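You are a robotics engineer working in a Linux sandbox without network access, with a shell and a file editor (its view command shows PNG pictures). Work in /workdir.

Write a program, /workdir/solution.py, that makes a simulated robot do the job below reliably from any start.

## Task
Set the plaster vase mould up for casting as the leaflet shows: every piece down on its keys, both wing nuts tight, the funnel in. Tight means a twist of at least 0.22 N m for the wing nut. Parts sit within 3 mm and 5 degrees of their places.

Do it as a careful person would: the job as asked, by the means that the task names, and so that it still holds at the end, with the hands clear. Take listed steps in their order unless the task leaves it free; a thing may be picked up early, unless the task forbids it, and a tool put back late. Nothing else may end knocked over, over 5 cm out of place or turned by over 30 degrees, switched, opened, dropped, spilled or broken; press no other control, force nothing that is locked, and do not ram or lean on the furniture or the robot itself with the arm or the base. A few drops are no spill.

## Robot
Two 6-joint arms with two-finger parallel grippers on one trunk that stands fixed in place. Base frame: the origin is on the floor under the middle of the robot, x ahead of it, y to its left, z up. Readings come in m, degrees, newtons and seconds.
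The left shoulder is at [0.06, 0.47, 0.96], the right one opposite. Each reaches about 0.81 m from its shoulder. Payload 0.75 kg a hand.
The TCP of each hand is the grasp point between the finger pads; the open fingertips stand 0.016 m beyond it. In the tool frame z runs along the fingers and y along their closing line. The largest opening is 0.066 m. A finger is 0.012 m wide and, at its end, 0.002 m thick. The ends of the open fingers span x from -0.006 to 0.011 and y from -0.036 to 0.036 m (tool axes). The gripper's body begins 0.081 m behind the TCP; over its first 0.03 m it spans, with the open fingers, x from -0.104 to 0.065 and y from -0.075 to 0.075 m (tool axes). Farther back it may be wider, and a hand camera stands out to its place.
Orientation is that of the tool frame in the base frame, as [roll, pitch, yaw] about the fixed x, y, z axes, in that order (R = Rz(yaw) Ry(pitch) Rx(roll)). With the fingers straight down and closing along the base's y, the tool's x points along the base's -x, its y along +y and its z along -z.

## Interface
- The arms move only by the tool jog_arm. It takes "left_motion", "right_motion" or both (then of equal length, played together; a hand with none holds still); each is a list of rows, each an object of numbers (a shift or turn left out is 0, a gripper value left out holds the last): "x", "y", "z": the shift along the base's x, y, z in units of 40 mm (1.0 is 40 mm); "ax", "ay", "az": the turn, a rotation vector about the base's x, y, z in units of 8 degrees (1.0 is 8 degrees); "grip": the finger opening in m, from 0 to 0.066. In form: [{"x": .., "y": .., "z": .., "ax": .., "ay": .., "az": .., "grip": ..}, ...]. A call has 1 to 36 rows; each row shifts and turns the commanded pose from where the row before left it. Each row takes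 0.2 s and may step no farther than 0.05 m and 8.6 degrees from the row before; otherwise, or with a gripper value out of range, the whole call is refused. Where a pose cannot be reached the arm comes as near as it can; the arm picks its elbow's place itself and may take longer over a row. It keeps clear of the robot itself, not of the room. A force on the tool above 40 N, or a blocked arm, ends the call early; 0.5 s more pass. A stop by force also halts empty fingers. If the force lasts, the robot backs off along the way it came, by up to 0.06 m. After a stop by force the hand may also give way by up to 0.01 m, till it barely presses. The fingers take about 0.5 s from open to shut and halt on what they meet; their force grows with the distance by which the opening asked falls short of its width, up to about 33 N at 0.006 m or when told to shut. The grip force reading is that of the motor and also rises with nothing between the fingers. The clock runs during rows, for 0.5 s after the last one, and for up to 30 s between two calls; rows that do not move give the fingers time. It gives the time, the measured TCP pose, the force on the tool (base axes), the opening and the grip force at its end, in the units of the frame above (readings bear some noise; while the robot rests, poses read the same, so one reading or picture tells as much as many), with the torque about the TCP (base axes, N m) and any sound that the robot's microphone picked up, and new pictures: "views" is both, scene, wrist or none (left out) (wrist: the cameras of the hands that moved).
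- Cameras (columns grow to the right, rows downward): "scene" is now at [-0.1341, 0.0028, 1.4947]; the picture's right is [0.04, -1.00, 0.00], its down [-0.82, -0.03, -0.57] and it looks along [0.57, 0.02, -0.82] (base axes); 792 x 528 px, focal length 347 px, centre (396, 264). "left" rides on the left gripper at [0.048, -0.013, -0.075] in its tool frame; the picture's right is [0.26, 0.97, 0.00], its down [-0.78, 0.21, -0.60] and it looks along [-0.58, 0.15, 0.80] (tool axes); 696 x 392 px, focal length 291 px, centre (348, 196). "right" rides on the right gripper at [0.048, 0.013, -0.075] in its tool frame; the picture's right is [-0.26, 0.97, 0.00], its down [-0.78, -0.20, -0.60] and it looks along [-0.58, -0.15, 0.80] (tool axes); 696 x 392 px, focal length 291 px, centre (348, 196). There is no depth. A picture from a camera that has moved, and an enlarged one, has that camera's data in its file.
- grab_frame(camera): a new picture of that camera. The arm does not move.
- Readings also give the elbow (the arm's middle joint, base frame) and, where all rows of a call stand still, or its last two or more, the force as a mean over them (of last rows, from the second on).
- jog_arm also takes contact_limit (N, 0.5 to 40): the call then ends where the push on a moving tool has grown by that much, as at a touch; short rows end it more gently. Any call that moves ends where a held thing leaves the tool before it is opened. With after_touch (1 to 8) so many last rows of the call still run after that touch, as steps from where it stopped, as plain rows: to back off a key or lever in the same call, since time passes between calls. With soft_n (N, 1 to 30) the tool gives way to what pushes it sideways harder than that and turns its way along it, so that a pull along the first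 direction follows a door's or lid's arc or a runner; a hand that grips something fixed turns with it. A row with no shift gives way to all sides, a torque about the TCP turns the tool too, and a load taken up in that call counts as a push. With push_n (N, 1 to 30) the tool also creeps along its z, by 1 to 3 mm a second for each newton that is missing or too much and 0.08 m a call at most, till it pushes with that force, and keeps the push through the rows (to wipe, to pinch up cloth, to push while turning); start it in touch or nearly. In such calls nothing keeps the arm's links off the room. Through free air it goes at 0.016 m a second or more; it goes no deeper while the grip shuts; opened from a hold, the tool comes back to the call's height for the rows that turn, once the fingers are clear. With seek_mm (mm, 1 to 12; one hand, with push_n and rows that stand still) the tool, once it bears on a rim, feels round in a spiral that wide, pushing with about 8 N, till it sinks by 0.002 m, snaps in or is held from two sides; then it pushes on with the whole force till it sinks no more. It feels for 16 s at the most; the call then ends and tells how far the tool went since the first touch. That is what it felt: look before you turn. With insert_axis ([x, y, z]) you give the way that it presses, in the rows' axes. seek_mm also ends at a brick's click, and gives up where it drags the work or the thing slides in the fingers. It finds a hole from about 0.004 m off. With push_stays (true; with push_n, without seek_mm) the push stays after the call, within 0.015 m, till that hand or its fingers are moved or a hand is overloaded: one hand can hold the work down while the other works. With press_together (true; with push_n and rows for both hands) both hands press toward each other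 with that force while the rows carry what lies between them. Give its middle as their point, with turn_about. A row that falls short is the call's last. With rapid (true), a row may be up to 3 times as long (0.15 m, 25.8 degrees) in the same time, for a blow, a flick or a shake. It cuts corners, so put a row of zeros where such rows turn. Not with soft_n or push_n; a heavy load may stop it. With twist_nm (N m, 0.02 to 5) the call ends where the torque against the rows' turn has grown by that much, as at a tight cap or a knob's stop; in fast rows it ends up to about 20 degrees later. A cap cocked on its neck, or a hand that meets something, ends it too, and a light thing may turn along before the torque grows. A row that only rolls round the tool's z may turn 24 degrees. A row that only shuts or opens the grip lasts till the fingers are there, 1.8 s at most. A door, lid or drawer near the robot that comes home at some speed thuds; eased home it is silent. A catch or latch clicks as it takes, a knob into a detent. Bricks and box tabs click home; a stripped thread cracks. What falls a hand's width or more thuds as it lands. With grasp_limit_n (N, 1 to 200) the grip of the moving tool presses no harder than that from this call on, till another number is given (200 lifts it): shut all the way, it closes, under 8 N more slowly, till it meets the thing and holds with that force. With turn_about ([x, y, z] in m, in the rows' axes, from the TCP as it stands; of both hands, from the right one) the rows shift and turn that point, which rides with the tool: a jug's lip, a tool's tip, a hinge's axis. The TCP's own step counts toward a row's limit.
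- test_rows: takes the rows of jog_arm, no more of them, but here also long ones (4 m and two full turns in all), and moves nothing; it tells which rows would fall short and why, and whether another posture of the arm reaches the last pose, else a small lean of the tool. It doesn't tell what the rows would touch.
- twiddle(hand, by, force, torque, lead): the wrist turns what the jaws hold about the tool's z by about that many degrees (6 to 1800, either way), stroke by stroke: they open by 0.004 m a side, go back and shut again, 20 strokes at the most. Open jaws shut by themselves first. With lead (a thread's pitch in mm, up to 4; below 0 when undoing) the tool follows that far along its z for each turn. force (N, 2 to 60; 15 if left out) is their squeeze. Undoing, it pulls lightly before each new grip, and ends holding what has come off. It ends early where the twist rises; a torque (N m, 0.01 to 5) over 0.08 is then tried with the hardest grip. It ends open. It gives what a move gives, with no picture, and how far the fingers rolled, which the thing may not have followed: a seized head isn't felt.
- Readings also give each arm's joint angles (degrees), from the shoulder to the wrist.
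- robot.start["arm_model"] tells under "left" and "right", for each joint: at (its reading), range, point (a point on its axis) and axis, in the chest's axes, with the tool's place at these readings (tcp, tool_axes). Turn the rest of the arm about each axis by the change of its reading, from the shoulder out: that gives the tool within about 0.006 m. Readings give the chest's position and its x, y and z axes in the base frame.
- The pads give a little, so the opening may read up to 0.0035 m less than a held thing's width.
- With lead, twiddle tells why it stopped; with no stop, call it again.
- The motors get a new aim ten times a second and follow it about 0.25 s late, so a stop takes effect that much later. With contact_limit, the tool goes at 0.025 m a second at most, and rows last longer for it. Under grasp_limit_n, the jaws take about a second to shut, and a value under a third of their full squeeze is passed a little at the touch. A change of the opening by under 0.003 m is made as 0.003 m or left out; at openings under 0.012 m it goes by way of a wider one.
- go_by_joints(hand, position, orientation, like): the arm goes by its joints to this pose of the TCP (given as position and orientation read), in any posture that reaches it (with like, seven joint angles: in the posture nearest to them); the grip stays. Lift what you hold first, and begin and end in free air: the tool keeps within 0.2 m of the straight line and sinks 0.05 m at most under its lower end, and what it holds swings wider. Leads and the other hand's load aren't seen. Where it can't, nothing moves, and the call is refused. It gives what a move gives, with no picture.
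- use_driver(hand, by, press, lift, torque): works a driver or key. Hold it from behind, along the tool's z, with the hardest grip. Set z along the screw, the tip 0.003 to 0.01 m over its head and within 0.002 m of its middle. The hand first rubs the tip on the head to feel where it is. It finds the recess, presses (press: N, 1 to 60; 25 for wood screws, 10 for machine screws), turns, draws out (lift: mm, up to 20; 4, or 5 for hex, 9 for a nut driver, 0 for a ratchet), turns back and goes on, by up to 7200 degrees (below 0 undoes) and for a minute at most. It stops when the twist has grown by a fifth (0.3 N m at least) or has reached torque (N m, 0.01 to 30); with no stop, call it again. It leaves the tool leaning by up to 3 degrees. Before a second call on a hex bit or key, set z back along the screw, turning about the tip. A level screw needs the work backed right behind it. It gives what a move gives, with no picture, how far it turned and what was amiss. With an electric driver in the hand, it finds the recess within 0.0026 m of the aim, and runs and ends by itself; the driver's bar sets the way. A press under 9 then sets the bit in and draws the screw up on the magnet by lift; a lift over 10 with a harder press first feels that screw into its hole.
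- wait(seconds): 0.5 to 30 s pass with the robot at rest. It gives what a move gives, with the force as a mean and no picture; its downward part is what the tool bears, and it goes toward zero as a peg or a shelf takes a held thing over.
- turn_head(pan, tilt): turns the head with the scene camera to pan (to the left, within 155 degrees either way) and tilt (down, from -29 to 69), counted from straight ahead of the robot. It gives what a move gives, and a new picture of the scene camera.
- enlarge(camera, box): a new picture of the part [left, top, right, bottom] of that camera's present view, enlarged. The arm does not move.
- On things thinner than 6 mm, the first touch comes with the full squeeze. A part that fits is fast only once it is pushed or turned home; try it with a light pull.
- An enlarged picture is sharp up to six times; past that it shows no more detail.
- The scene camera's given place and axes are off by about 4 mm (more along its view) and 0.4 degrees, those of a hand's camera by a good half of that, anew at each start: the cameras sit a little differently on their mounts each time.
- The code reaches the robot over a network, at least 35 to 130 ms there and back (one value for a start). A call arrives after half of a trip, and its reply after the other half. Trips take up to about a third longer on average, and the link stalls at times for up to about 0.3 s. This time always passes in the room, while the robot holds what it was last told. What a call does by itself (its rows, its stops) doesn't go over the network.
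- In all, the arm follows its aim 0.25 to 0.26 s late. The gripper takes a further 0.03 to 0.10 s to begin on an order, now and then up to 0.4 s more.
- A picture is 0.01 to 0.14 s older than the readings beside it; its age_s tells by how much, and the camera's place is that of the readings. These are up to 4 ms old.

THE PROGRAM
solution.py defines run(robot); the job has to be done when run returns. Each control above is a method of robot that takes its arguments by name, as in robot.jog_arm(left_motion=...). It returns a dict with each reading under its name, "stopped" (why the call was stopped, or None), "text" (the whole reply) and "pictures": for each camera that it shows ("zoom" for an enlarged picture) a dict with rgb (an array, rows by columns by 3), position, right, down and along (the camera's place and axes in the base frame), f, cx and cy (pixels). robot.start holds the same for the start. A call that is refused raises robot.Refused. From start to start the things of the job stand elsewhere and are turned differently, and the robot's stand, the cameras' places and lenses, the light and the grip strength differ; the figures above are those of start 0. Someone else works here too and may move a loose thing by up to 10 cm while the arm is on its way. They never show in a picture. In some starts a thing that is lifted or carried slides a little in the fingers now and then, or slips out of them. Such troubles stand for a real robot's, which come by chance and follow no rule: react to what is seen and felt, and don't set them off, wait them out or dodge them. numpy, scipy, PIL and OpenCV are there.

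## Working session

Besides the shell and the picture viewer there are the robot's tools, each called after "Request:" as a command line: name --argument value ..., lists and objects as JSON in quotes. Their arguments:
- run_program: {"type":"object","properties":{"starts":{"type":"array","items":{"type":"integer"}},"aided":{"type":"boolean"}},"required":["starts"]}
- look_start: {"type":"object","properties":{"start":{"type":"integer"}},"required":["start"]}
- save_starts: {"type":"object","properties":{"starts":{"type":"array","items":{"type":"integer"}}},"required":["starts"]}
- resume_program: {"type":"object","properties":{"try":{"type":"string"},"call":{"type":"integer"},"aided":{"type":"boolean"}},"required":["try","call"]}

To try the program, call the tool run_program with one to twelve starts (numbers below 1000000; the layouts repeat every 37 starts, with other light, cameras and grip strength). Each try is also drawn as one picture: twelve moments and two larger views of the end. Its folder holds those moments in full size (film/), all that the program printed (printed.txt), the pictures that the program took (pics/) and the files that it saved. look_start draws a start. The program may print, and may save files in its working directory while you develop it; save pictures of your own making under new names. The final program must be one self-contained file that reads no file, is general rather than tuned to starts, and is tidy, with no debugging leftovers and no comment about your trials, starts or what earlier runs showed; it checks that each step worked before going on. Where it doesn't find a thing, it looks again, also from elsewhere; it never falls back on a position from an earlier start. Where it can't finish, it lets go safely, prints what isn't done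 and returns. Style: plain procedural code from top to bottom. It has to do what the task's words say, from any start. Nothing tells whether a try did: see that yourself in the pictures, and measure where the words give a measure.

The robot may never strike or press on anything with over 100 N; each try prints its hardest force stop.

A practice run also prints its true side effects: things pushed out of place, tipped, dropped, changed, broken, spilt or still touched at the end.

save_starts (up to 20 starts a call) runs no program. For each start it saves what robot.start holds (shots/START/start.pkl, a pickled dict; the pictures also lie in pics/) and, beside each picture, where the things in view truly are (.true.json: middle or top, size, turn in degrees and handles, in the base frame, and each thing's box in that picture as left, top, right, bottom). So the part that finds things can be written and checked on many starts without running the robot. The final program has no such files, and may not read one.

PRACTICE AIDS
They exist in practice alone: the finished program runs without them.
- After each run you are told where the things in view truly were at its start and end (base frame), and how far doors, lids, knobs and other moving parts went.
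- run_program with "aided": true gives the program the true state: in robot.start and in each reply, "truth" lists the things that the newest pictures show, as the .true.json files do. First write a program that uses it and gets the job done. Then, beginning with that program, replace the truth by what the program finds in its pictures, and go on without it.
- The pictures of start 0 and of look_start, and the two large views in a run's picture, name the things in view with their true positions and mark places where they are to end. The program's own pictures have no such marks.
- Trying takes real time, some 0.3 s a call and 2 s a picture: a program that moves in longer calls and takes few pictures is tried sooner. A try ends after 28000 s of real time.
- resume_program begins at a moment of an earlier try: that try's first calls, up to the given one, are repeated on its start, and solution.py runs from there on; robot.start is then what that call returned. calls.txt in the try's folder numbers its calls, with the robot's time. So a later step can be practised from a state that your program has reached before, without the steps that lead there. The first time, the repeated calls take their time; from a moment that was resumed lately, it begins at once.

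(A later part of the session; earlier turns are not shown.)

```bash
cd /workdir; ls dev; wc -l dev/p*.py
```

```text
_e.py
b.py
basic.py
build.py
ed.py
ev.sh
g.py
o.py
p0_head.py
p1_shapes.py
p2_fit.py
p3_arm.py
p4_find.py
p5_plan.py
p6_look.py
p7_handle.py
p8_nut.py
p9_run.py
parfit.py
r_sight.py
seg.sh
sheet.py
t_id.py
t_id2.py
t_mock.py
t_mould.py
t_plan.py
t_right.py
t_sight.py
t_top.py
tools.py
v.sh
x_data.py
x_err.py
x_force.py
x_id.py
x_nut.py
x_pl.py
x_pl2.py
x_top.py
    89 dev/p0_head.py
   147 dev/p1_shapes.py
   259 dev/p2_fit.py
   235 dev/p3_arm.py
   166 dev/p4_find.py
   303 dev/p5_plan.py
   263 dev/p6_look.py
   297 dev/p7_handle.py
   132 dev/p8_nut.py
   155 dev/p9_run.py
    31 dev/parfit.py
  2077 total
```

```bash
cd /workdir/dev; cat p0_head.py p1_shapes.py
```

```text
"""Sets the plaster vase mould up for casting: foot, halves, top, bar, wing nuts, funnel."""
import contextlib
import functools
import itertools
from types import SimpleNamespace

import cv2
import numpy as np
from scipy.optimize import lsq_linear
from scipy.spatial import ConvexHull
from scipy.spatial.transform import Rotation

MM = 0.001
X, Y, Z = np.eye(3)
np.set_printoptions(precision=4, suppress=True, linewidth=170)  # DBG
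DBG = []  # DBG
SHOWN = [0]  # DBG
def show(view, poses, names, forms, tag, second=None):  # DBG
    ims = []  # DBG
    for v in (view, second) if second else (view,):  # DBG
        im = v["rgb"].clip(0, 255).astype("uint8")[..., ::-1].copy()  # DBG
        for n in names:  # DBG
            for p in visible_edges(v, poses, n, forms)[1]: cv2.circle(im, tuple((p * 16).astype(int).tolist()), 10, (0, 0, 255), -1, cv2.LINE_AA, 4)  # DBG
        ims.append(cv2.copyMakeBorder(im, 0, 528 - im.shape[0], 0, 0, cv2.BORDER_CONSTANT) if second else im)  # DBG
    SHOWN[0] += 1; cv2.imwrite(f"o{SHOWN[0]:03d}_{tag}.jpg", np.hstack(ims)); dbg(f"      [o{SHOWN[0]:03d}]")  # DBG
def dbg(*a): DBG.append(' '.join(str(x) for x in a)); open('dbg.txt', 'a').write(DBG[-1] + '\n')  # DBG


# ---------------------------------------------------------------- poses

def pose(at=(0, 0, 0), turn=(0, 0, 0)):
    """A 4 x 4 pose from a position and a rotation vector in degrees."""
    T = np.eye(4)
    T[:3, :3] = cv2.Rodrigues(np.radians(np.array(turn, float)))[0]
    T[:3, 3] = at
    return T


def flat(x, y, z, yaw=0.0):
    return pose((x, y, z), (0, 0, yaw))


def inv(T):
    back = np.eye(4)
    back[:3, :3] = T[:3, :3].T
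    back[:3, 3] = -T[:3, :3].T @ T[:3, 3]
    return back


def carry(T, points):
    return np.asarray(points) @ T[:3, :3].T + T[:3, 3]


def size(v):
    return float(np.linalg.norm(v))


def yaw_of(T):
    return float(np.degrees(np.arctan2(T[1, 0], T[0, 0])))


def tilt_of(T):
    return float(np.degrees(np.arccos(np.clip(T[2, 2], -1, 1))))


def toppled(T):
    return tilt_of(T) > 45


def wrap(angle, period=360.0):
    return (angle + period / 2) % period - period / 2


def gap(goal, now):
    """Shift (m) and turn (degrees), in the outer axes, that take one pose to another."""
    turn = Rotation.from_matrix(goal[:3, :3] @ now[:3, :3].T).as_rotvec(degrees=True)
    return goal[:3, 3] - now[:3, 3], turn


def nudged(T, shift=(0, 0, 0), turn=(0, 0, 0)):
    """The pose shifted, and turned about its own origin, in the outer axes."""
    new = pose(T[:3, 3] + shift, turn)
    new[:3, :3] = new[:3, :3] @ T[:3, :3]
    return new


def raised(T, height):
    return nudged(T, (0, 0, height))


# ---------------------------------------------------------------- shapes (drawn in mm)
# An edge sample is a row: point, tangent, the normals of its two faces, 1 if it is a hollow edge.

def line(a, b, face1, face2, step=2.0):
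    a, b = np.array(a, float), np.array(b, float)
    count = max(2, round(size(b - a) / step))
    points = a + np.outer((np.arange(count) + 0.5) / count, b - a)
    rest = np.r_[(b - a) / size(b - a), face1, face2, 0]
    return np.c_[points * MM, np.tile(rest, (count, 1))]


def arc(x, y, z, radius, face=1, wall=1, slope=0.0, hollow=0, span=360, step=2.0):
    """A level circle between a flat face (up or down) and a wall (outward or inward)."""
    count = max(8, round(np.radians(span) * radius / step))
    a = np.radians(span) * ((np.arange(count) + 0.5) / count - 0.5)
    c, s, o = np.cos(a), np.sin(a), np.zeros(count)
    return np.c_[(x + radius * c) * MM, (y + radius * s) * MM, o + z * MM, -s, c, o,
                 o, o, o + face, wall * c, wall * s, o + slope, o + hollow]


def block(length, width, height, notch=(0, 0)):
    """Edges of a block; notch gives the radii of a cavity in its -x face, below and above."""
    a, b, edges = length / 2, width / 2, []
    for z, face, radius in ((0, -Z, notch[0]), (height, Z, notch[1])):
        edges.append(line((a, -b, z), (a, b, z), face, X))
        for s in (-1, 1):
            edges.append(line((-a, s * b, z), (a, s * b, z), face, s * Y))
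            edges.append(line((-a, s * radius, z), (-a, s * b, z), face, -X))
    for sx, sy in itertools.product((-1, 1), repeat=2):
        edges.append(line((sx * a, sy * b, 0), (sx * a, sy * b, height), sx * X, sy * Y))
    return edges


def box(xs, ys, zs):
    return np.array(list(itertools.product(xs, ys, zs)), float)


def drum(x, y, z0, r0, z1, r1):
    a = np.radians(np.arange(0, 360, 45))
    return np.vstack([np.c_[x + r * np.cos(a), y + r * np.sin(a), 0 * a + z]
                      for z, r in ((z0, r0), (z1, r1))])


def solid(corners):
    """The planes of the convex body round these corners."""
    planes = ConvexHull(np.array(corners, float) * MM).equations
    return planes[np.unique(planes.round(6), axis=0, return_index=True)[1]]


def shape(dims, edges, solids, cones=(), keys=(), period=180, tint=(0, 0, 0)):
    """cones are x, y, z0, r0, z1, r1; keys stand on the top face; period is the symmetry."""
    edges, cones, top = list(edges), list(cones), dims[2]
    for x, y in keys:
        edges += [arc(x, y, top + KEY_HEIGHT, KEY_TIP, slope=0.37),
                  arc(x, y, top, KEY_ROOT, slope=0.37, hollow=1)]
        cones.append((x, y, top, KEY_ROOT, top + KEY_HEIGHT, KEY_TIP))
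    edges = np.vstack(edges)
    face = box(*(np.linspace(-0.4, 0.4, int(d / 12) + 2) * d for d in dims[:2]), [top]) * MM
    walls = [drum(x, y, z, r, z, r)[:8:2] * MM for x, y, z0, r0, z1, r1 in cones
             for z, r in np.linspace((z0, r0), (z1, r1), int((z1 - z0) / 6) + 2)]
    return {"dims": np.array(dims) * MM, "edges": edges, "period": period, "tint": np.array(tint),
            "cones": np.array(cones, float).reshape(-1, 6) * MM, "solids": [solid(s) for s in solids],
            "corners": np.vstack(solids) * MM, "face": face, "skin": np.vstack([edges[::3, :3], face] + walls)}


def slab(dims, extra=(), notch=(0, 0), solids=(), **more):
    body = box((-dims[0] / 2, dims[0] / 2), (-dims[1] / 2, dims[1] / 2), (0, dims[2]))
    return shape(dims, block(*dims, notch) + list(extra), [body] + list(solids), **more)


def half(notch, keys, sockets, tint):
    holes = [arc(-28, 0, 36, notch[1], wall=-1, span=180), arc(-28, 0, 0, notch[0], face=-1, wall=-1, span=180)]
    holes += [arc(x, y, 0, SOCKET, face=-1, wall=-1) for x, y in sockets]
    return slab((56, 56, 36), holes, notch, keys=keys, period=360, tint=tint)


def wing_nut():
    edges = [arc(0, 0, HUB_TOP, 8.55, step=0.8), arc(0, 0, HUB_TOP, 4.4, wall=-1, step=0.5),
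             arc(0, 0, 0, 9, face=-1, step=1.2)]
    solids = [drum(0, 0, 0, 8.8, HUB_TOP - 0.3, 8.8)]
    for s in (-1, 1):
        rim = [np.array([s * r, 0, z])
               for r, z in ((9, 2.3), (14, 3), (20, 14), (19, 19.9), (14, 19.9), (8.8, 11.4))]
        faces = [s * np.cross(b - a, Y) / size(b - a) * -1 for a, b in zip(rim, rim[1:])]
        for k, face in enumerate(faces):
            edges += [line(rim[k] + 1.9 * side, rim[k + 1] + 1.9 * side, face, side, 1.0)
                      for side in (Y, -Y)]
            if k:
                edges.append(line(rim[k] - 1.6 * Y, rim[k] + 1.6 * Y, faces[k - 1], face, 1.0))
        solids.append([p + 1.9 * side for p in rim for side in (Y, -Y)])
    return shape((40, 18, 20), edges, solids, [(0, 0, 0.5, 9, HUB_TOP - 0.5, 9)])


def funnel():
    edges = [arc(0, 0, 52, 25, step=1.5), arc(0, 0, 52, 23, wall=-1, slope=0.6, step=1.5),
             arc(0, 0, 0, 7.2, face=-1, slope=-0.6, step=1.0), arc(0, 0, SPOUT, 13.3, face=-1, slope=-0.6)]
    return shape((50, 50, 52), edges,
                 [np.vstack([drum(0, 0, SPOUT, 13.3, 42, 25), drum(0, 0, 43, 25, 51.7, 25)]),
                  drum(0, 0, 3, 8.5, SPOUT, 8.5)],
                 [(0, 0, 3, 8.55, SPOUT, 8.55), (0, 0, SPOUT, 13.3, 42, 25), (0, 0, 42, 25, 52, 25)],
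                 period=1, tint=(-1, 2, -1))


@functools.lru_cache
def gripper(opening):
    """The fingers' edges, and the bodies of fingers, rail, wrist and cameras, in the tool frame."""
    edges, solids = [], []
    for s in (-1, 1):
        mirror, out = np.array([1, s, 1]), np.array([0, opening / MM / 2, 0])
        a, b, c, d, e = ((np.array(p) + out) * mirror for p in FINGER_EDGES)
        edges += [line(a, (b[0], a[1], a[2]), -s * Y, Z, 0.5), line(a, c, -s * Y, -X), line(d, e, s * Y, X)]
        solids.append((np.vstack([box((-2, 10), (-0.5, 4), [16.5]), box((-27, 25), (5, 30), [-45]),
                                  box((-30, 30), (7, 32), [-68])]) + out) * mirror)
    solids += [box((-26, 26), (-77, 77), (-108, -78)), box((-40, 35), (-30, 30), (-230, -95)),
               box((44, 65), (-23, 23), (-97, -73)),
               np.vstack([box([-104], (-23, 23), [-94]), box([-60], (-23, 23), [-112]),
                          box((-115, -40), (-23, 23), [-135]), box([-115], (-23, 23), [-115])])]
    return shape((0, 0, 0), edges, solids)


KEY_ROOT, KEY_TIP, KEY_HEIGHT, SOCKET = 5.45, 3.55, 5.6, 6.2
ROD_X, ROD_TOP, HUB_TOP, SPOUT = 76, 148, 10.9, 24
FINGER_EDGES = [(-0.6, -0.6, 15), (7.5, -0.6, 15), (-13.9, 3.1, -22), (8.7, 2.8, 15), (16.4, 17.9, -22)]
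SHAPES = {
    "base": shape((200, 110, 14),
                  block(199.8, 109.3, 13.7) + [arc(x, 0, ROD_TOP, 3.05, slope=1, step=0.7) for x in (-ROD_X, ROD_X)],
                  [box((-99.9, 99.9), (-54.6, 54.6), (0, 13.7))]
                  + [drum(x, 0, 14, 3.7, ROD_TOP - 1, 3.7) for x in (-ROD_X, ROD_X)],
                  cones=[(x, 0, low, r, high, r) for x in (-ROD_X, ROD_X)
                         for low, high, r in ((16, 116, 3.7), (120, ROD_TOP - 2, 3.95))],
                  keys=[(-40, 0), (40, 0)]),
    "foot": slab((112, 56, 18), keys=itertools.product((-45, 45), (-17, 17))),
    "blue": half((12, 19.8), [(3, -18), (3, 18)], [(17, -17), (17, 17)], (-1, 0, 1)),
    "pink": half((20, 9.4), [(17, -9.5), (17, 9.5)], [(3, -18), (3, 18)], (2, -1, -1)),
    "top": slab((112, 56, 16), [arc(0, 0, 16, 9.5, wall=-1, step=1)], tint=(1, 1, -2)),
    "bar": slab((184, 36, 12), [arc(x, 0, 12, r, wall=-1, step=1)
                                for x, r in ((-ROD_X, 4.9), (0, 9.5), (ROD_X, 4.9))]),
    "nut": wing_nut(),
    "funnel": funnel(),
    "board": slab((800, 320, 10), [arc(200, 0, 26, 15, step=1), arc(200, 0, 26, 8, wall=-1, step=1)],
                  solids=[drum(200, 0, 10, 15, 25.7, 15)], cones=[(200, 0, 10, 15, 26, 15)], period=360),
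}

PARTS = ["foot", "blue1", "blue2", "pink1", "pink2", "top", "bar", "nut1", "nut2", "funnel"]
FORMS = {name: SHAPES[name.rstrip("12")] for name in PARTS + ["base", "board"]}
TABLE, BOARD = 0.75, 0.76
```

```bash
cd /workdir/dev; cat p2_fit.py p3_arm.py
```

```text
# ---------------------------------------------------------------- fitting shapes to pictures
# A view rides on a rig (a hand or the head); poses maps the names of rigs and things to poses.

def camera_pose(picture):
    T = np.eye(4)
    axes = np.array([picture[k] for k in ("right", "down", "along")], float).T
    u, _, vt = np.linalg.svd(axes)
    T[:3, :3], T[:3, 3] = u @ vt, picture["position"]
    return T


def make_view(picture, rig, mount):
    return {"rig": rig, "mount": mount, "f": picture["f"], "blurs": {},
            "centre": np.array([picture["cx"], picture["cy"]]) - 0.5,
            "rgb": np.asarray(picture["rgb"], np.float32)[..., :3]}


def blurred(view, step):
    if step not in view["blurs"]:
        view["blurs"][step] = cv2.GaussianBlur(view["rgb"], (0, 0), 0.8 * step)
    return view["blurs"][step]


def project(view, camera, points):
    """Pixels and depths of points."""
    q = (points - camera[:3, 3]) @ camera[:3, :3]
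    depth = np.maximum(q[..., 2], 1e-3)
    return view["centre"] + view["f"] * q[..., :2] / depth[..., None], depth


def sample(image, pixels):
    pixels = pixels.astype(np.float32)
    return cv2.remap(image, pixels[..., 0], pixels[..., 1], cv2.INTER_LINEAR,
                     borderMode=cv2.BORDER_REPLICATE)


def within(view, pixels, margin=3):
    height, width = view["rgb"].shape[:2]
    return np.all((pixels >= margin) & (pixels <= (width - 1 - margin, height - 1 - margin)), axis=-1)


def hidden(points, eye, solids):
    """Which points lie behind one of the solids, given as (planes, pose); the eye's own housing aside."""
    behind = np.zeros(len(points), bool)
    for planes, T in solids:
        planes = planes @ inv(T) + (0, 0, 0, 0.2 * MM)
        at_eye = planes @ np.r_[eye, 1]
        if at_eye.max() > 0.005:
            at_points = points @ planes[:, :3].T + planes[:, 3]
            rate = at_eye - at_points
            cross = -at_points / np.where(np.abs(rate) < 1e-12, 1e-12, rate)
            enter = np.where(rate < 0, cross, 0).max(axis=1)
            leave = np.where(rate >= 0, cross, 1).min(axis=1)
            behind |= np.maximum(enter, 0) < np.minimum(leave, 1)
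    return behind


def outline(form, eye):
    """Points and tangents of the edges that face an eye, all in the thing's own frame."""
    edges = form["edges"]
    sight = eye - edges[:, :3]
    sight /= np.linalg.norm(sight, axis=1)[:, None]
    one, two = (np.sum(sight * edges[:, k:k + 3], axis=1) for k in (6, 9))
    low, high = np.minimum(one, two), np.maximum(one, two)
    shown = np.where(edges[:, 12] > 0, low > 0.05, high > 0.05)
    rows = [edges[shown, :6]]
    for x, y, z0, r0, z1, r1 in form["cones"]:
        spread = (r0 + (r1 - r0) / (z1 - z0) * (eye[2] - z0)) / np.hypot(eye[0] - x, eye[1] - y)
        if abs(spread) < 0.95:
            for side in (-1, 1):
                a = np.arctan2(eye[1] - y, eye[0] - x) + side * np.arccos(spread)
                ends = [np.array([x + r * np.cos(a), y + r * np.sin(a), z]) / MM
                        for z, r in ((z0, r0), (z1, r1))]
                rows.append(line(*ends, Z, Z)[:, :6])
    rows = np.vstack(rows)
    return rows[:, :3], rows[:, 3:]


def visible_edges(view, poses, name, forms):
    """The thing's edge samples that a view shows: own points, pixels, picture normals, depths."""
    camera, T = poses[view["rig"]] @ view["mount"], poses[name]
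    own, tangents = outline(forms[name], carry(inv(T), camera[:3, 3]))
    points = carry(T, own)
    pixels, depth = project(view, camera, points)
    along = project(view, camera, points + 1e-4 * tangents @ T[:3, :3].T)[0] - pixels
    length = np.linalg.norm(along, axis=1)
    keep = within(view, pixels) & (depth > 0.015) & (length * depth / view["f"] > 2e-5)
    keep[keep] = ~hidden(points[keep], camera[:3, 3], solids_of(poses, forms))
    normals = along[keep, ::-1] * (-1, 1) / length[keep, None]
    return own[keep], pixels[keep], normals, depth[keep]


def solids_of(poses, forms):
    return [(planes, poses[name]) for name, form in forms.items() if name in poses
            for planes in form["solids"]]


def edges_across(view, pixels, normals, spread):
    """Offsets and strengths of the picture's edges along each sample's normal."""
    step = int(np.clip(np.median(spread) / 2.5, 1, 4))
    count = int(np.clip(3 * spread.max() / step + 2, 4, 30))
    offsets = step * np.arange(-count, count + 1.0)
    grid = pixels[:, None] + offsets[:, None] * normals[:, None]
    along = normals[:, None, ::-1] * (1, -1)
    colours = sum(sample(blurred(view, step), grid + k * step * along) for k in (-1.5, 0, 1.5)) / 3
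    change = (colours[:, 2:] - colours[:, :-2]) / 2
    grey = change.mean(axis=2, keepdims=True)
    slope = np.linalg.norm(grey + 2 * (change - grey), axis=2)
    before, peak, after = slope[:, :-2], slope[:, 1:-1], slope[:, 2:]
    fine = 0.5 * (before - after) / np.minimum(before - 2 * peak + after, -1e-6)
    strength = np.where((peak >= before) & (peak > after), peak ** 2 / (peak ** 2 + 64), 0)
    return offsets[2:-2] + step * np.clip(fine, -0.5, 0.5), strength


def fit(links, poses, forms, free, spreads=(2.0, 1.2, 0.7, 0.4, 0.25)):
    """Moves the free poses till the edges of each (view, thing) link lie on the picture's.

    free maps a name to (expected pose, its slack in mm and degrees about the outer axes).
    Gives for each link the share of its samples that lie on an edge, and their number.
    """
    column = {name: 6 * k for k, name in enumerate(free)}
    support = [(0.0, 0)] * len(links)
    for spread_mm in spreads:
        traces = []
        for k, (view, name) in enumerate(links):
            own, pixels, normals, depth = visible_edges(view, poses, name, forms)
            support[k] = (0.0, 0)
            if len(own) >= 4:
                spread = np.maximum(spread_mm * MM * view["f"] / depth, 0.8)
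                traces.append((k, own, pixels, normals, spread,
                               *edges_across(view, pixels, normals, spread)))
        for _ in range(3):
            H, g = np.zeros((6 * len(free),) * 2), np.zeros(6 * len(free))
            for name, (expected, slack) in free.items():
                shift, turn = gap(expected, poses[name])
                weight = 1 / np.r_[np.array(slack[:3]) * MM, np.radians(slack[3:])] ** 2
                span = np.arange(6) + column[name]
                H[span, span] += weight
                g[span] += weight * np.r_[shift, np.radians(turn)]
            for k, own, pixels, normals, spread, offsets, strength in traces:
                view, name = links[k]
                camera, points = poses[view["rig"]] @ view["mount"], carry(poses[name], own)
                now, depth = project(view, camera, points)
                miss = offsets - np.sum((now - pixels) * normals, axis=1)[:, None]
                pull = strength * np.exp(-0.5 * (miss / spread[:, None]) ** 2)
                total = pull.sum(axis=1)
                support[k] = (float(np.mean(pull.max(axis=1) > 0.15)), len(own))
                error = np.sum(pull * miss, axis=1) / (total + 1e-9)
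                weight = total / (total + 0.2) / (1.0 + spread ** 2)
                inward = np.c_[normals * view["f"], -np.sum(normals * (now - view["centre"]), axis=1)]
                rate = inward / depth[:, None] @ camera[:3, :3].T
                J = np.zeros((len(own), len(g)))
                for key, sign in ((name, 1), (view["rig"], -1)):
                    if key in free:
                        lever = np.cross(points - poses[key][:3, 3], rate)
                        J[:, column[key]:column[key] + 6] += sign * np.c_[rate, lever]
                H += J.T @ (J * weight[:, None])
                g += J.T @ (weight * error)
            step = np.linalg.solve(H, g)
            for name, c in column.items():
                poses[name] = nudged(poses[name], step[c:c + 3], np.degrees(step[c + 3:c + 6]))
    return support


def edge_maps(rgb, bins=8):
    """For each of some directions, how clearly an edge runs across it at each pixel."""
    smooth = cv2.GaussianBlur(rgb, (0, 0), 0.7)
    smooth = 2 * smooth - smooth.mean(axis=2, keepdims=True)
    gx, gy = (cv2.Sobel(smooth, cv2.CV_32F, *d) / 8 for d in ((1, 0), (0, 1)))
    xx, xy, yy = (np.einsum("ijk,ijk->ij", a, b) for a, b in ((gx, gx), (gx, gy), (gy, gy)))
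    maps = []
    for a in np.arange(bins) * np.pi / bins:
        across = (xx - yy) * np.float32(np.cos(2 * a)) + xy * np.float32(2 * np.sin(2 * a))
        maps.append(across / (xx + yy + 100))
    return np.array(maps)


def direction_bins(normals, bins):
    return np.round(np.arctan2(normals[:, 1], normals[:, 0]) * bins / np.pi).astype(np.int32) % bins


def votes(maps, pixels, normals, low, high):
    """Mean edge match of the samples for each whole shift from low up to high (column, row)."""
    bins, height, width = maps.shape
    total = np.zeros((high[1] - low[1], high[0] - low[0]), np.float32)
    for (u, v), k in zip(np.round(pixels).astype(int) + low, direction_bins(normals, bins)):
        u0, v0 = max(u, 0), max(v, 0)
        u1, v1 = min(u + total.shape[1], width), min(v + total.shape[0], height)
        if u1 > u0 and v1 > v0:
            total[v0 - v:v1 - v, u0 - u:u1 - u] += maps[k, v0:v1, u0:u1]
    return total / max(len(pixels), 1)


def peaks(score, count, apart):
    """The (value, column, row) of the highest separate peaks."""
    score, found = score.copy(), []
    for _ in range(count):
        _, value, _, (u, v) = cv2.minMaxLoc(score)
        found.append((value, u, v))
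        cv2.circle(score, (u, v), apart, -1.0, -1)
    return found


def edge_finder(view, names, poses, forms, mover, scales):
    """For moves of a thing or rig, given in multiples of the scales, how the things' edge samples shift
    in a view (mm), and a function that tells how well each move brings them onto the picture's edges."""
    camera = poses[view["rig"]] @ view["mount"]
    seen = [visible_edges(view, poses, name, forms) for name in names]
    points = np.vstack([carry(poses[name], own) for name, (own, *_) in zip(names, seen)])
    pixels, normals, depth = (np.concatenate([s[k] for s in seen]) for k in (1, 2, 3))
    if len(points) < 12:
        return None
    per_mm = view["f"] * MM / np.median(depth)
    zoom = min(1.0, 1 / (per_mm * np.clip(np.ptp(pixels, axis=0).max() / per_mm / 60, 0.6, 1.3)))
    maps = edge_maps(cv2.resize(view["rgb"], None, fx=zoom, fy=zoom, interpolation=cv2.INTER_AREA))
    maps = np.pad([cv2.GaussianBlur(m, (0, 0), 1.0) for m in maps], ((0, 0), (1, 1), (1, 1)))
    few = np.linspace(0, len(points) - 1, min(len(points), 150)).astype(int)
    points, pixels, which = points[few], pixels[few], direction_bins(normals[few], len(maps))
    rates = []
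    for move in np.diag(scales) * (-0.1 if view["rig"] == mover else 0.1):
        moved = carry(nudged(poses[mover], move[:3] * MM, move[3:]) @ inv(poses[mover]), points)
        rates.append(10 * zoom * (project(view, camera, moved)[0] - pixels))
    rates, start = np.float32(rates), np.float32((pixels + 0.5) * zoom + 1)

    def match(moves):
        u, v = ((start[:, k] + np.float32(moves) @ rates[..., k]).clip(0, maps.shape[2 - k] - 1).astype(np.int32)
                for k in (0, 1))
        return maps.take((which * maps.shape[1] + v) * maps.shape[2] + u).mean(axis=1)

    return rates.reshape(6, -1) / np.sqrt(len(few)), match


def likely_places(links, poses, forms, mover, slack, count=4):
    """Poses of a thing or rig, within some times its slack, at which the links' edges meet the pictures'."""
    finders = []
    for view in {id(view): view for view, _ in links}.values():
        names = [name for seen, name in links if seen is view and (view["rig"] == mover) != (name == mover)]
        finders += filter(None, [names and edge_finder(view, names, poses, forms, mover, np.array(slack, float))])
    if not finders:
        return []

    def score(moves):
        return np.mean([match(moves) for _, match in finders], axis=0) - 0.004 * np.sum(moves ** 2, axis=1)

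    rates, chance = np.hstack([rate for rate, _ in finders]), np.random.default_rng(0)
    moves = chance.normal(size=(40000, 6)) * chance.uniform(0.2, 1, (40000, 1))
    moves = moves[np.argsort(-score(moves))[:150]]
    for cells in (1.5, 1.2, 0.9, 0.7, 0.5, 0.3):
        spread = np.linalg.inv(rates @ rates.T / cells ** 2 + np.eye(6) * 4)
        trials = moves[:, None] + chance.multivariate_normal(np.zeros(6), spread, (len(moves), 40))
        trials[:, 0] = moves
        scores = score(trials.reshape(-1, 6)).reshape(len(moves), -1)
        moves = trials[np.arange(len(moves)), scores.argmax(axis=1)][np.argsort(-scores.max(axis=1))]
    best = []
    for move in moves:
        if len(best) < count and all(size((move - other) @ rates) > 3 for other in best):
            best.append(move)
    return [nudged(poses[mover], (move * slack)[:3] * MM, (move * slack)[3:]) for move in best]


# ---------------------------------------------------------------- the arms' kinematics

JOINTS = [0, 1, 3, 4, 5, 6]
PLAY = np.array([0.11, 0.8, 0.36, 0.14, 0.15, 0.15])  # degrees of aim that friction swallows
STILL = np.array([0.04, 0.1, 0.1, 0.1, 0.1, 0.15])  # a joint with less to turn is left to its friction
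SAG = np.array([0, -0.9, -0.5, 0, 0.1, 0])  # the aim that bears the arm's weight, before any is learned
OFFSETS = np.array([1, 1, 1.5, 3, 3, 3, 5, 3, 3])  # how far the joints (degrees) and the whole arm (mm) may read wrong
STRETCHED = 22.0  # the elbow's angle with the arm all but straight
WIDE = 0.066


def read_pose(reply, hand):
    T = pose(reply[hand + "_position"])
    T[:3, :3] = Rotation.from_euler("xyz", reply[hand + "_orientation"], degrees=True).as_matrix()
    return T


def new_arm(start, hand):
    """An arm's geometry, from the robot's own model, and what is known of its state."""
    model, chest = start["arm_model"][hand], np.array(start["chest position"])
    points, read = np.array(model["point"])[JOINTS] + chest, read_pose(start, hand)
    tool = pose(model["tcp"] + chest)
    tool[:3, :3] = Rotation.from_matrix(np.array(model["tool_axes"]).T).as_matrix()
    at = np.array(model["at"])[JOINTS]
    return SimpleNamespace(
        name=hand, side=1 if hand == "left" else -1, points=points, tool=tool, at=at,
        axes=np.array(model["axis"])[JOINTS], limits=np.array(model["range"])[JOINTS],
        shoulder=points[1], hand_length=size(tool[:3, 3] - points[4]),
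        reach=size(points[2] - points[1]) + size(points[4] - points[2]),
        told_mount=inv(read) @ camera_pose(start["pictures"][hand]), mount=None,
        read=read, aim=read, angles=at, bias=SAG, doubt=10.0,
        offsets=np.zeros(9), spread=np.diag(OFFSETS ** 2), error=(np.zeros(3), np.zeros(3)), width=start[hand + "_width"], held=None, hold=None, parked=False, shunned=[])


def forward(arm, angles):
    """The tool's pose at these joint angles, and its shift (m) and turn for a degree of each."""
    T, axes, points = np.eye(4), [], []
    for point, axis, change in zip(arm.points, arm.axes, angles - arm.at):
        axes.append(T[:3, :3] @ axis)
        points.append(carry(T, point))
        joint = pose(point, axis * change)
        joint[:3, 3] -= joint[:3, :3] @ point
        T = T @ joint
    T = T @ arm.tool
    return T, np.c_[np.radians(np.cross(axes, T[:3, 3] - np.array(points))), axes].T


def solve_joints(arm, goal, angles, bounded=True):
    """The joint angles for a pose. Near the end of its reach or of a joint, the tool leans and keeps its place."""
    low, high = arm.limits[:, 0] + 6, arm.limits[:, 1] - 6
    low[2], low[5], high[5] = STRETCHED, -np.inf, np.inf
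    weights = np.repeat([10 / MM, 1], 3)
    for _ in range(15):
        T, J = forward(arm, angles)
        J, miss = J * weights[:, None], np.concatenate(gap(goal, T)) * weights
        step = np.linalg.lstsq(J, miss, rcond=1e-7)[0]
        if bounded and np.any((angles + step < low) | (angles + step > high)):
            step = lsq_linear(J, miss, (low - angles, high - angles), method="bvls").x
        angles = angles + step * min(1.0, 25 / (np.abs(step).max() + 1e-9))
        if np.abs(step).max() < 1e-2:
            break
    return angles


def wrist_of(arm, T):
    """From the shoulder to the wrist, for this pose of the tool."""
    return T[:3, 3] - arm.hand_length * T[:3, 2] - arm.shoulder


def spare_reach(arm, T):
    return arm.reach - size(wrist_of(arm, T))


def posture(arm, T):
    """The elbow-up joint angles for a pose of the tool."""
    wrist = wrist_of(arm, T)
    azimuth = np.degrees(np.arctan2(wrist[1], wrist[0]))
    roll = arm.side * wrap(yaw_of(T) - 180 - azimuth)
    angles = solve_joints(arm, T, np.array([-arm.side * azimuth, 25, 85, 0, 65, roll]))
    angles[5] = wrap(angles[5])
    return angles


def upright(at, yaw, lean=0.0):
    """A pose of the tool with its fingers down; a lean takes the wrist toward the camera's side."""
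    return pose(at, (0, 0, yaw)) @ pose(turn=(0, 180 - lean, 0))


def true_pose(arm):
    return nudged(arm.read, *arm.error)


def as_read(arm, T):
    return nudged(T, -arm.error[0], -arm.error[1])


def error_rates(arm, angles):
    """How the tool's error (mm, degrees) follows from the offsets of the joints and of the whole arm."""
    return np.c_[forward(arm, angles)[1] / np.repeat([MM, 1], 3)[:, None], np.eye(6)[:, :3]]


def expected_error(arm, angles):
    error = error_rates(arm, angles) @ arm.offsets
    return error[:3] * MM, error[3:]


def learn_error(arm):
    """Refines the arm's offsets by the error that has just been seen."""
    rates, spread = error_rates(arm, arm.angles), arm.spread + np.diag((0.08 * OFFSETS) ** 2)
    gain = spread @ rates.T @ np.linalg.inv(rates @ spread @ rates.T + np.diag(np.repeat([2.0, 0.7], 3) ** 2))
    arm.offsets = arm.offsets + gain @ (np.r_[arm.error[0] / MM, arm.error[1]] - rates @ arm.offsets)
    arm.spread = spread - gain @ rates @ spread


# ---------------------------------------------------------------- moving

def note(job, reply):
    """Takes in a reply's readings."""
    job.reply = reply
    for arm in job.arms:
        arm.read, arm.width = read_pose(reply, arm.name), reply[arm.name + "_width"]
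        arm.angles = solve_joints(arm, arm.read, np.array(reply[arm.name + "_joint angles"])[JOINTS], False)
    return reply


def rows_of(plans):
    """For each step of the (arm, aims) pairs, a row for each arm; long steps are split."""
    steps = []
    for gaps in zip(*([gap(b, a) for a, b in zip([arm.aim] + aims, aims)] for arm, aims in plans)):
        count = int(max(max(size(shift) / 0.045, size(turn) / 8.3) for shift, turn in gaps)) + 1
        rows = [np.r_[shift / 0.04, turn / 8] / count for shift, turn in gaps]
        steps += [[dict(zip(("x", "y", "z", "ax", "ay", "az"), row.tolist())) for row in rows] for _ in range(count)]
    return steps


def jog(job, plans, grip=None, **options):
    """Plays the aims of (arm, aims) pairs together; tells whether all of it ran."""
    steps = rows_of(plans)
    for row in steps[0] if grip is not None else []:
        row["grip"] = float(grip)
    for first in range(0, len(steps), 36):
        motions = {arm.name + "_motion": [step[k] for step in steps[first:first + 36]]
                   for k, (arm, _) in enumerate(plans)}
        reply = note(job, job.robot.jog_arm(views="none", **motions, **options))
        ran = not reply["stopped"] and "out of reach" not in reply["text"]
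        if reply.get("sound"): dbg("SOUND", reply["sound"], reply["time_s"])  # DBG
        for arm, aims in plans:
            arm.aim, arm.doubt, arm.parked = (aims[-1], arm.doubt, False) if ran else (arm.read, 10.0, False)
        if not ran:
            dbg("STOPPED", reply["time_s"], reply["stopped"], [l for l in reply["text"].split("\n") if "reach" in l])  # DBG
            return False
    return True


def set_grip(job, arms, opening, **options):
    jog(job, [(arm, [arm.aim] * 3) for arm in arms], opening, **options)


def led_aims(arm, path):
    """Aims for a path of joint angles that lead each joint by its play, in the way it turns."""
    aims, turned, way = [], arm.angles, np.zeros(6)
    for angles in path:
        moves = np.abs(angles - turned) > STILL
        way, turned = np.where(moves, np.sign(angles - turned), way), np.where(moves, angles, turned)
        aims.append(forward(arm, angles + arm.bias + way * PLAY)[0])
    return aims


def follow(job, paths, free=True, **options):
    """Moves (arm, joint path) pairs together. In free air a share of the miss at the end is learned,
    the larger the farther the arm has come."""
    for arm, path in paths:
        arm.doubt += 0.15 + (size(gap(forward(arm, path[-1])[0], arm.read)[0]) / 0.025) ** 2
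    before = [arm.angles for arm, _ in paths]  # DBG
    ran = jog(job, [(arm, led_aims(arm, path + path[-1:])) for arm, path in paths], **options)
    for (arm, path), b in zip(paths, before): open("moves.txt", "a").write(f"{job.reply['time_s']} {arm.name[0]} {int(free)} n{len(path)} want {(path[-1] - b).round(2)} miss {(path[-1] - arm.angles).round(2)} bias {arm.bias.round(2)} d {arm.doubt:.1f} mm {(gap(arm.read, forward(arm, path[-1])[0])[0] / MM).round(1)}\n")  # DBG
    if ran and free:
        for arm, path in paths:
            miss = path[-1] - arm.angles
            arm.doubt = arm.doubt / (arm.doubt + 1)
            arm.bias = arm.bias + arm.doubt * miss * min(1.0, 2.5 / (np.abs(miss).max() + 1e-9))
    return ran


def eased(count):
    """Shares of a way, from rest to rest, that take no step longer than one in count."""
    steps = np.minimum(np.minimum(np.arange(1, count + 3), np.arange(count + 2, 0, -1)), 3)
    return np.cumsum(steps) / steps.sum()


def straight(arm, angles, goal, step=0.012):
    """The joint path from these angles along a straight line to a pose, as the arm reads it."""
    start, path = forward(arm, angles)[0], []
    shift, turn = gap(goal, start)
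    for share in eased(int(max(size(shift) / step, size(turn) / 3)) + 1):
        angles = solve_joints(arm, nudged(start, share * shift, share * turn), angles)
        path.append(angles)
    return path


def swept(arm, angles, goal):
    """The joint path on which all joints turn evenly from these angles to those."""
    shares = np.linspace(0, 1, 6)[:, None]
    stations = [forward(arm, between)[0] for between in angles + shares * (goal - angles)]
    gaps = [gap(b, a) for a, b in zip(stations, stations[1:])]
    count = int(5 * max(max(size(shift) / 0.03, size(turn) / 6.5) for shift, turn in gaps)) + 1
    return list(angles + eased(count)[:, None] * (goal - angles))


def shift_by(job, arm, shift, step=0.012, **options):
    return follow(job, [(arm, straight(arm, arm.angles, nudged(arm.read, shift), step))], **options)


def glide(job, arm, goal, step=0.012, **options):
    """Moves the tool along a straight line to a true pose."""
    return follow(job, [(arm, straight(arm, arm.angles, as_read(arm, goal), step))], **options)


def miss_of(arm, goal, points):
    """How far the worst of these points of the tool is off; its height counts less."""
    off = carry(goal, points) - carry(true_pose(arm), points)
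    return max(np.linalg.norm(off[:, :2], axis=1).max(), 0.7 * np.abs(off[:, 2]).max())


def settle(job, arm, goal, points, slack):
    """Corrects the tool till these points of it are within the slack of a true pose."""
    for attempt in range(8):
        dbg("   settle", round(miss_of(arm, goal, points) / MM, 1), *((g * k).round(1) for g, k in zip(gap(goal, true_pose(arm)), (1000, 1))))  # DBG
        if miss_of(arm, goal, points) < slack * max(1, attempt / 4):
            break
        if not glide(job, arm, goal):
            return False
    return miss_of(arm, goal, points) < 2.5 * slack
```

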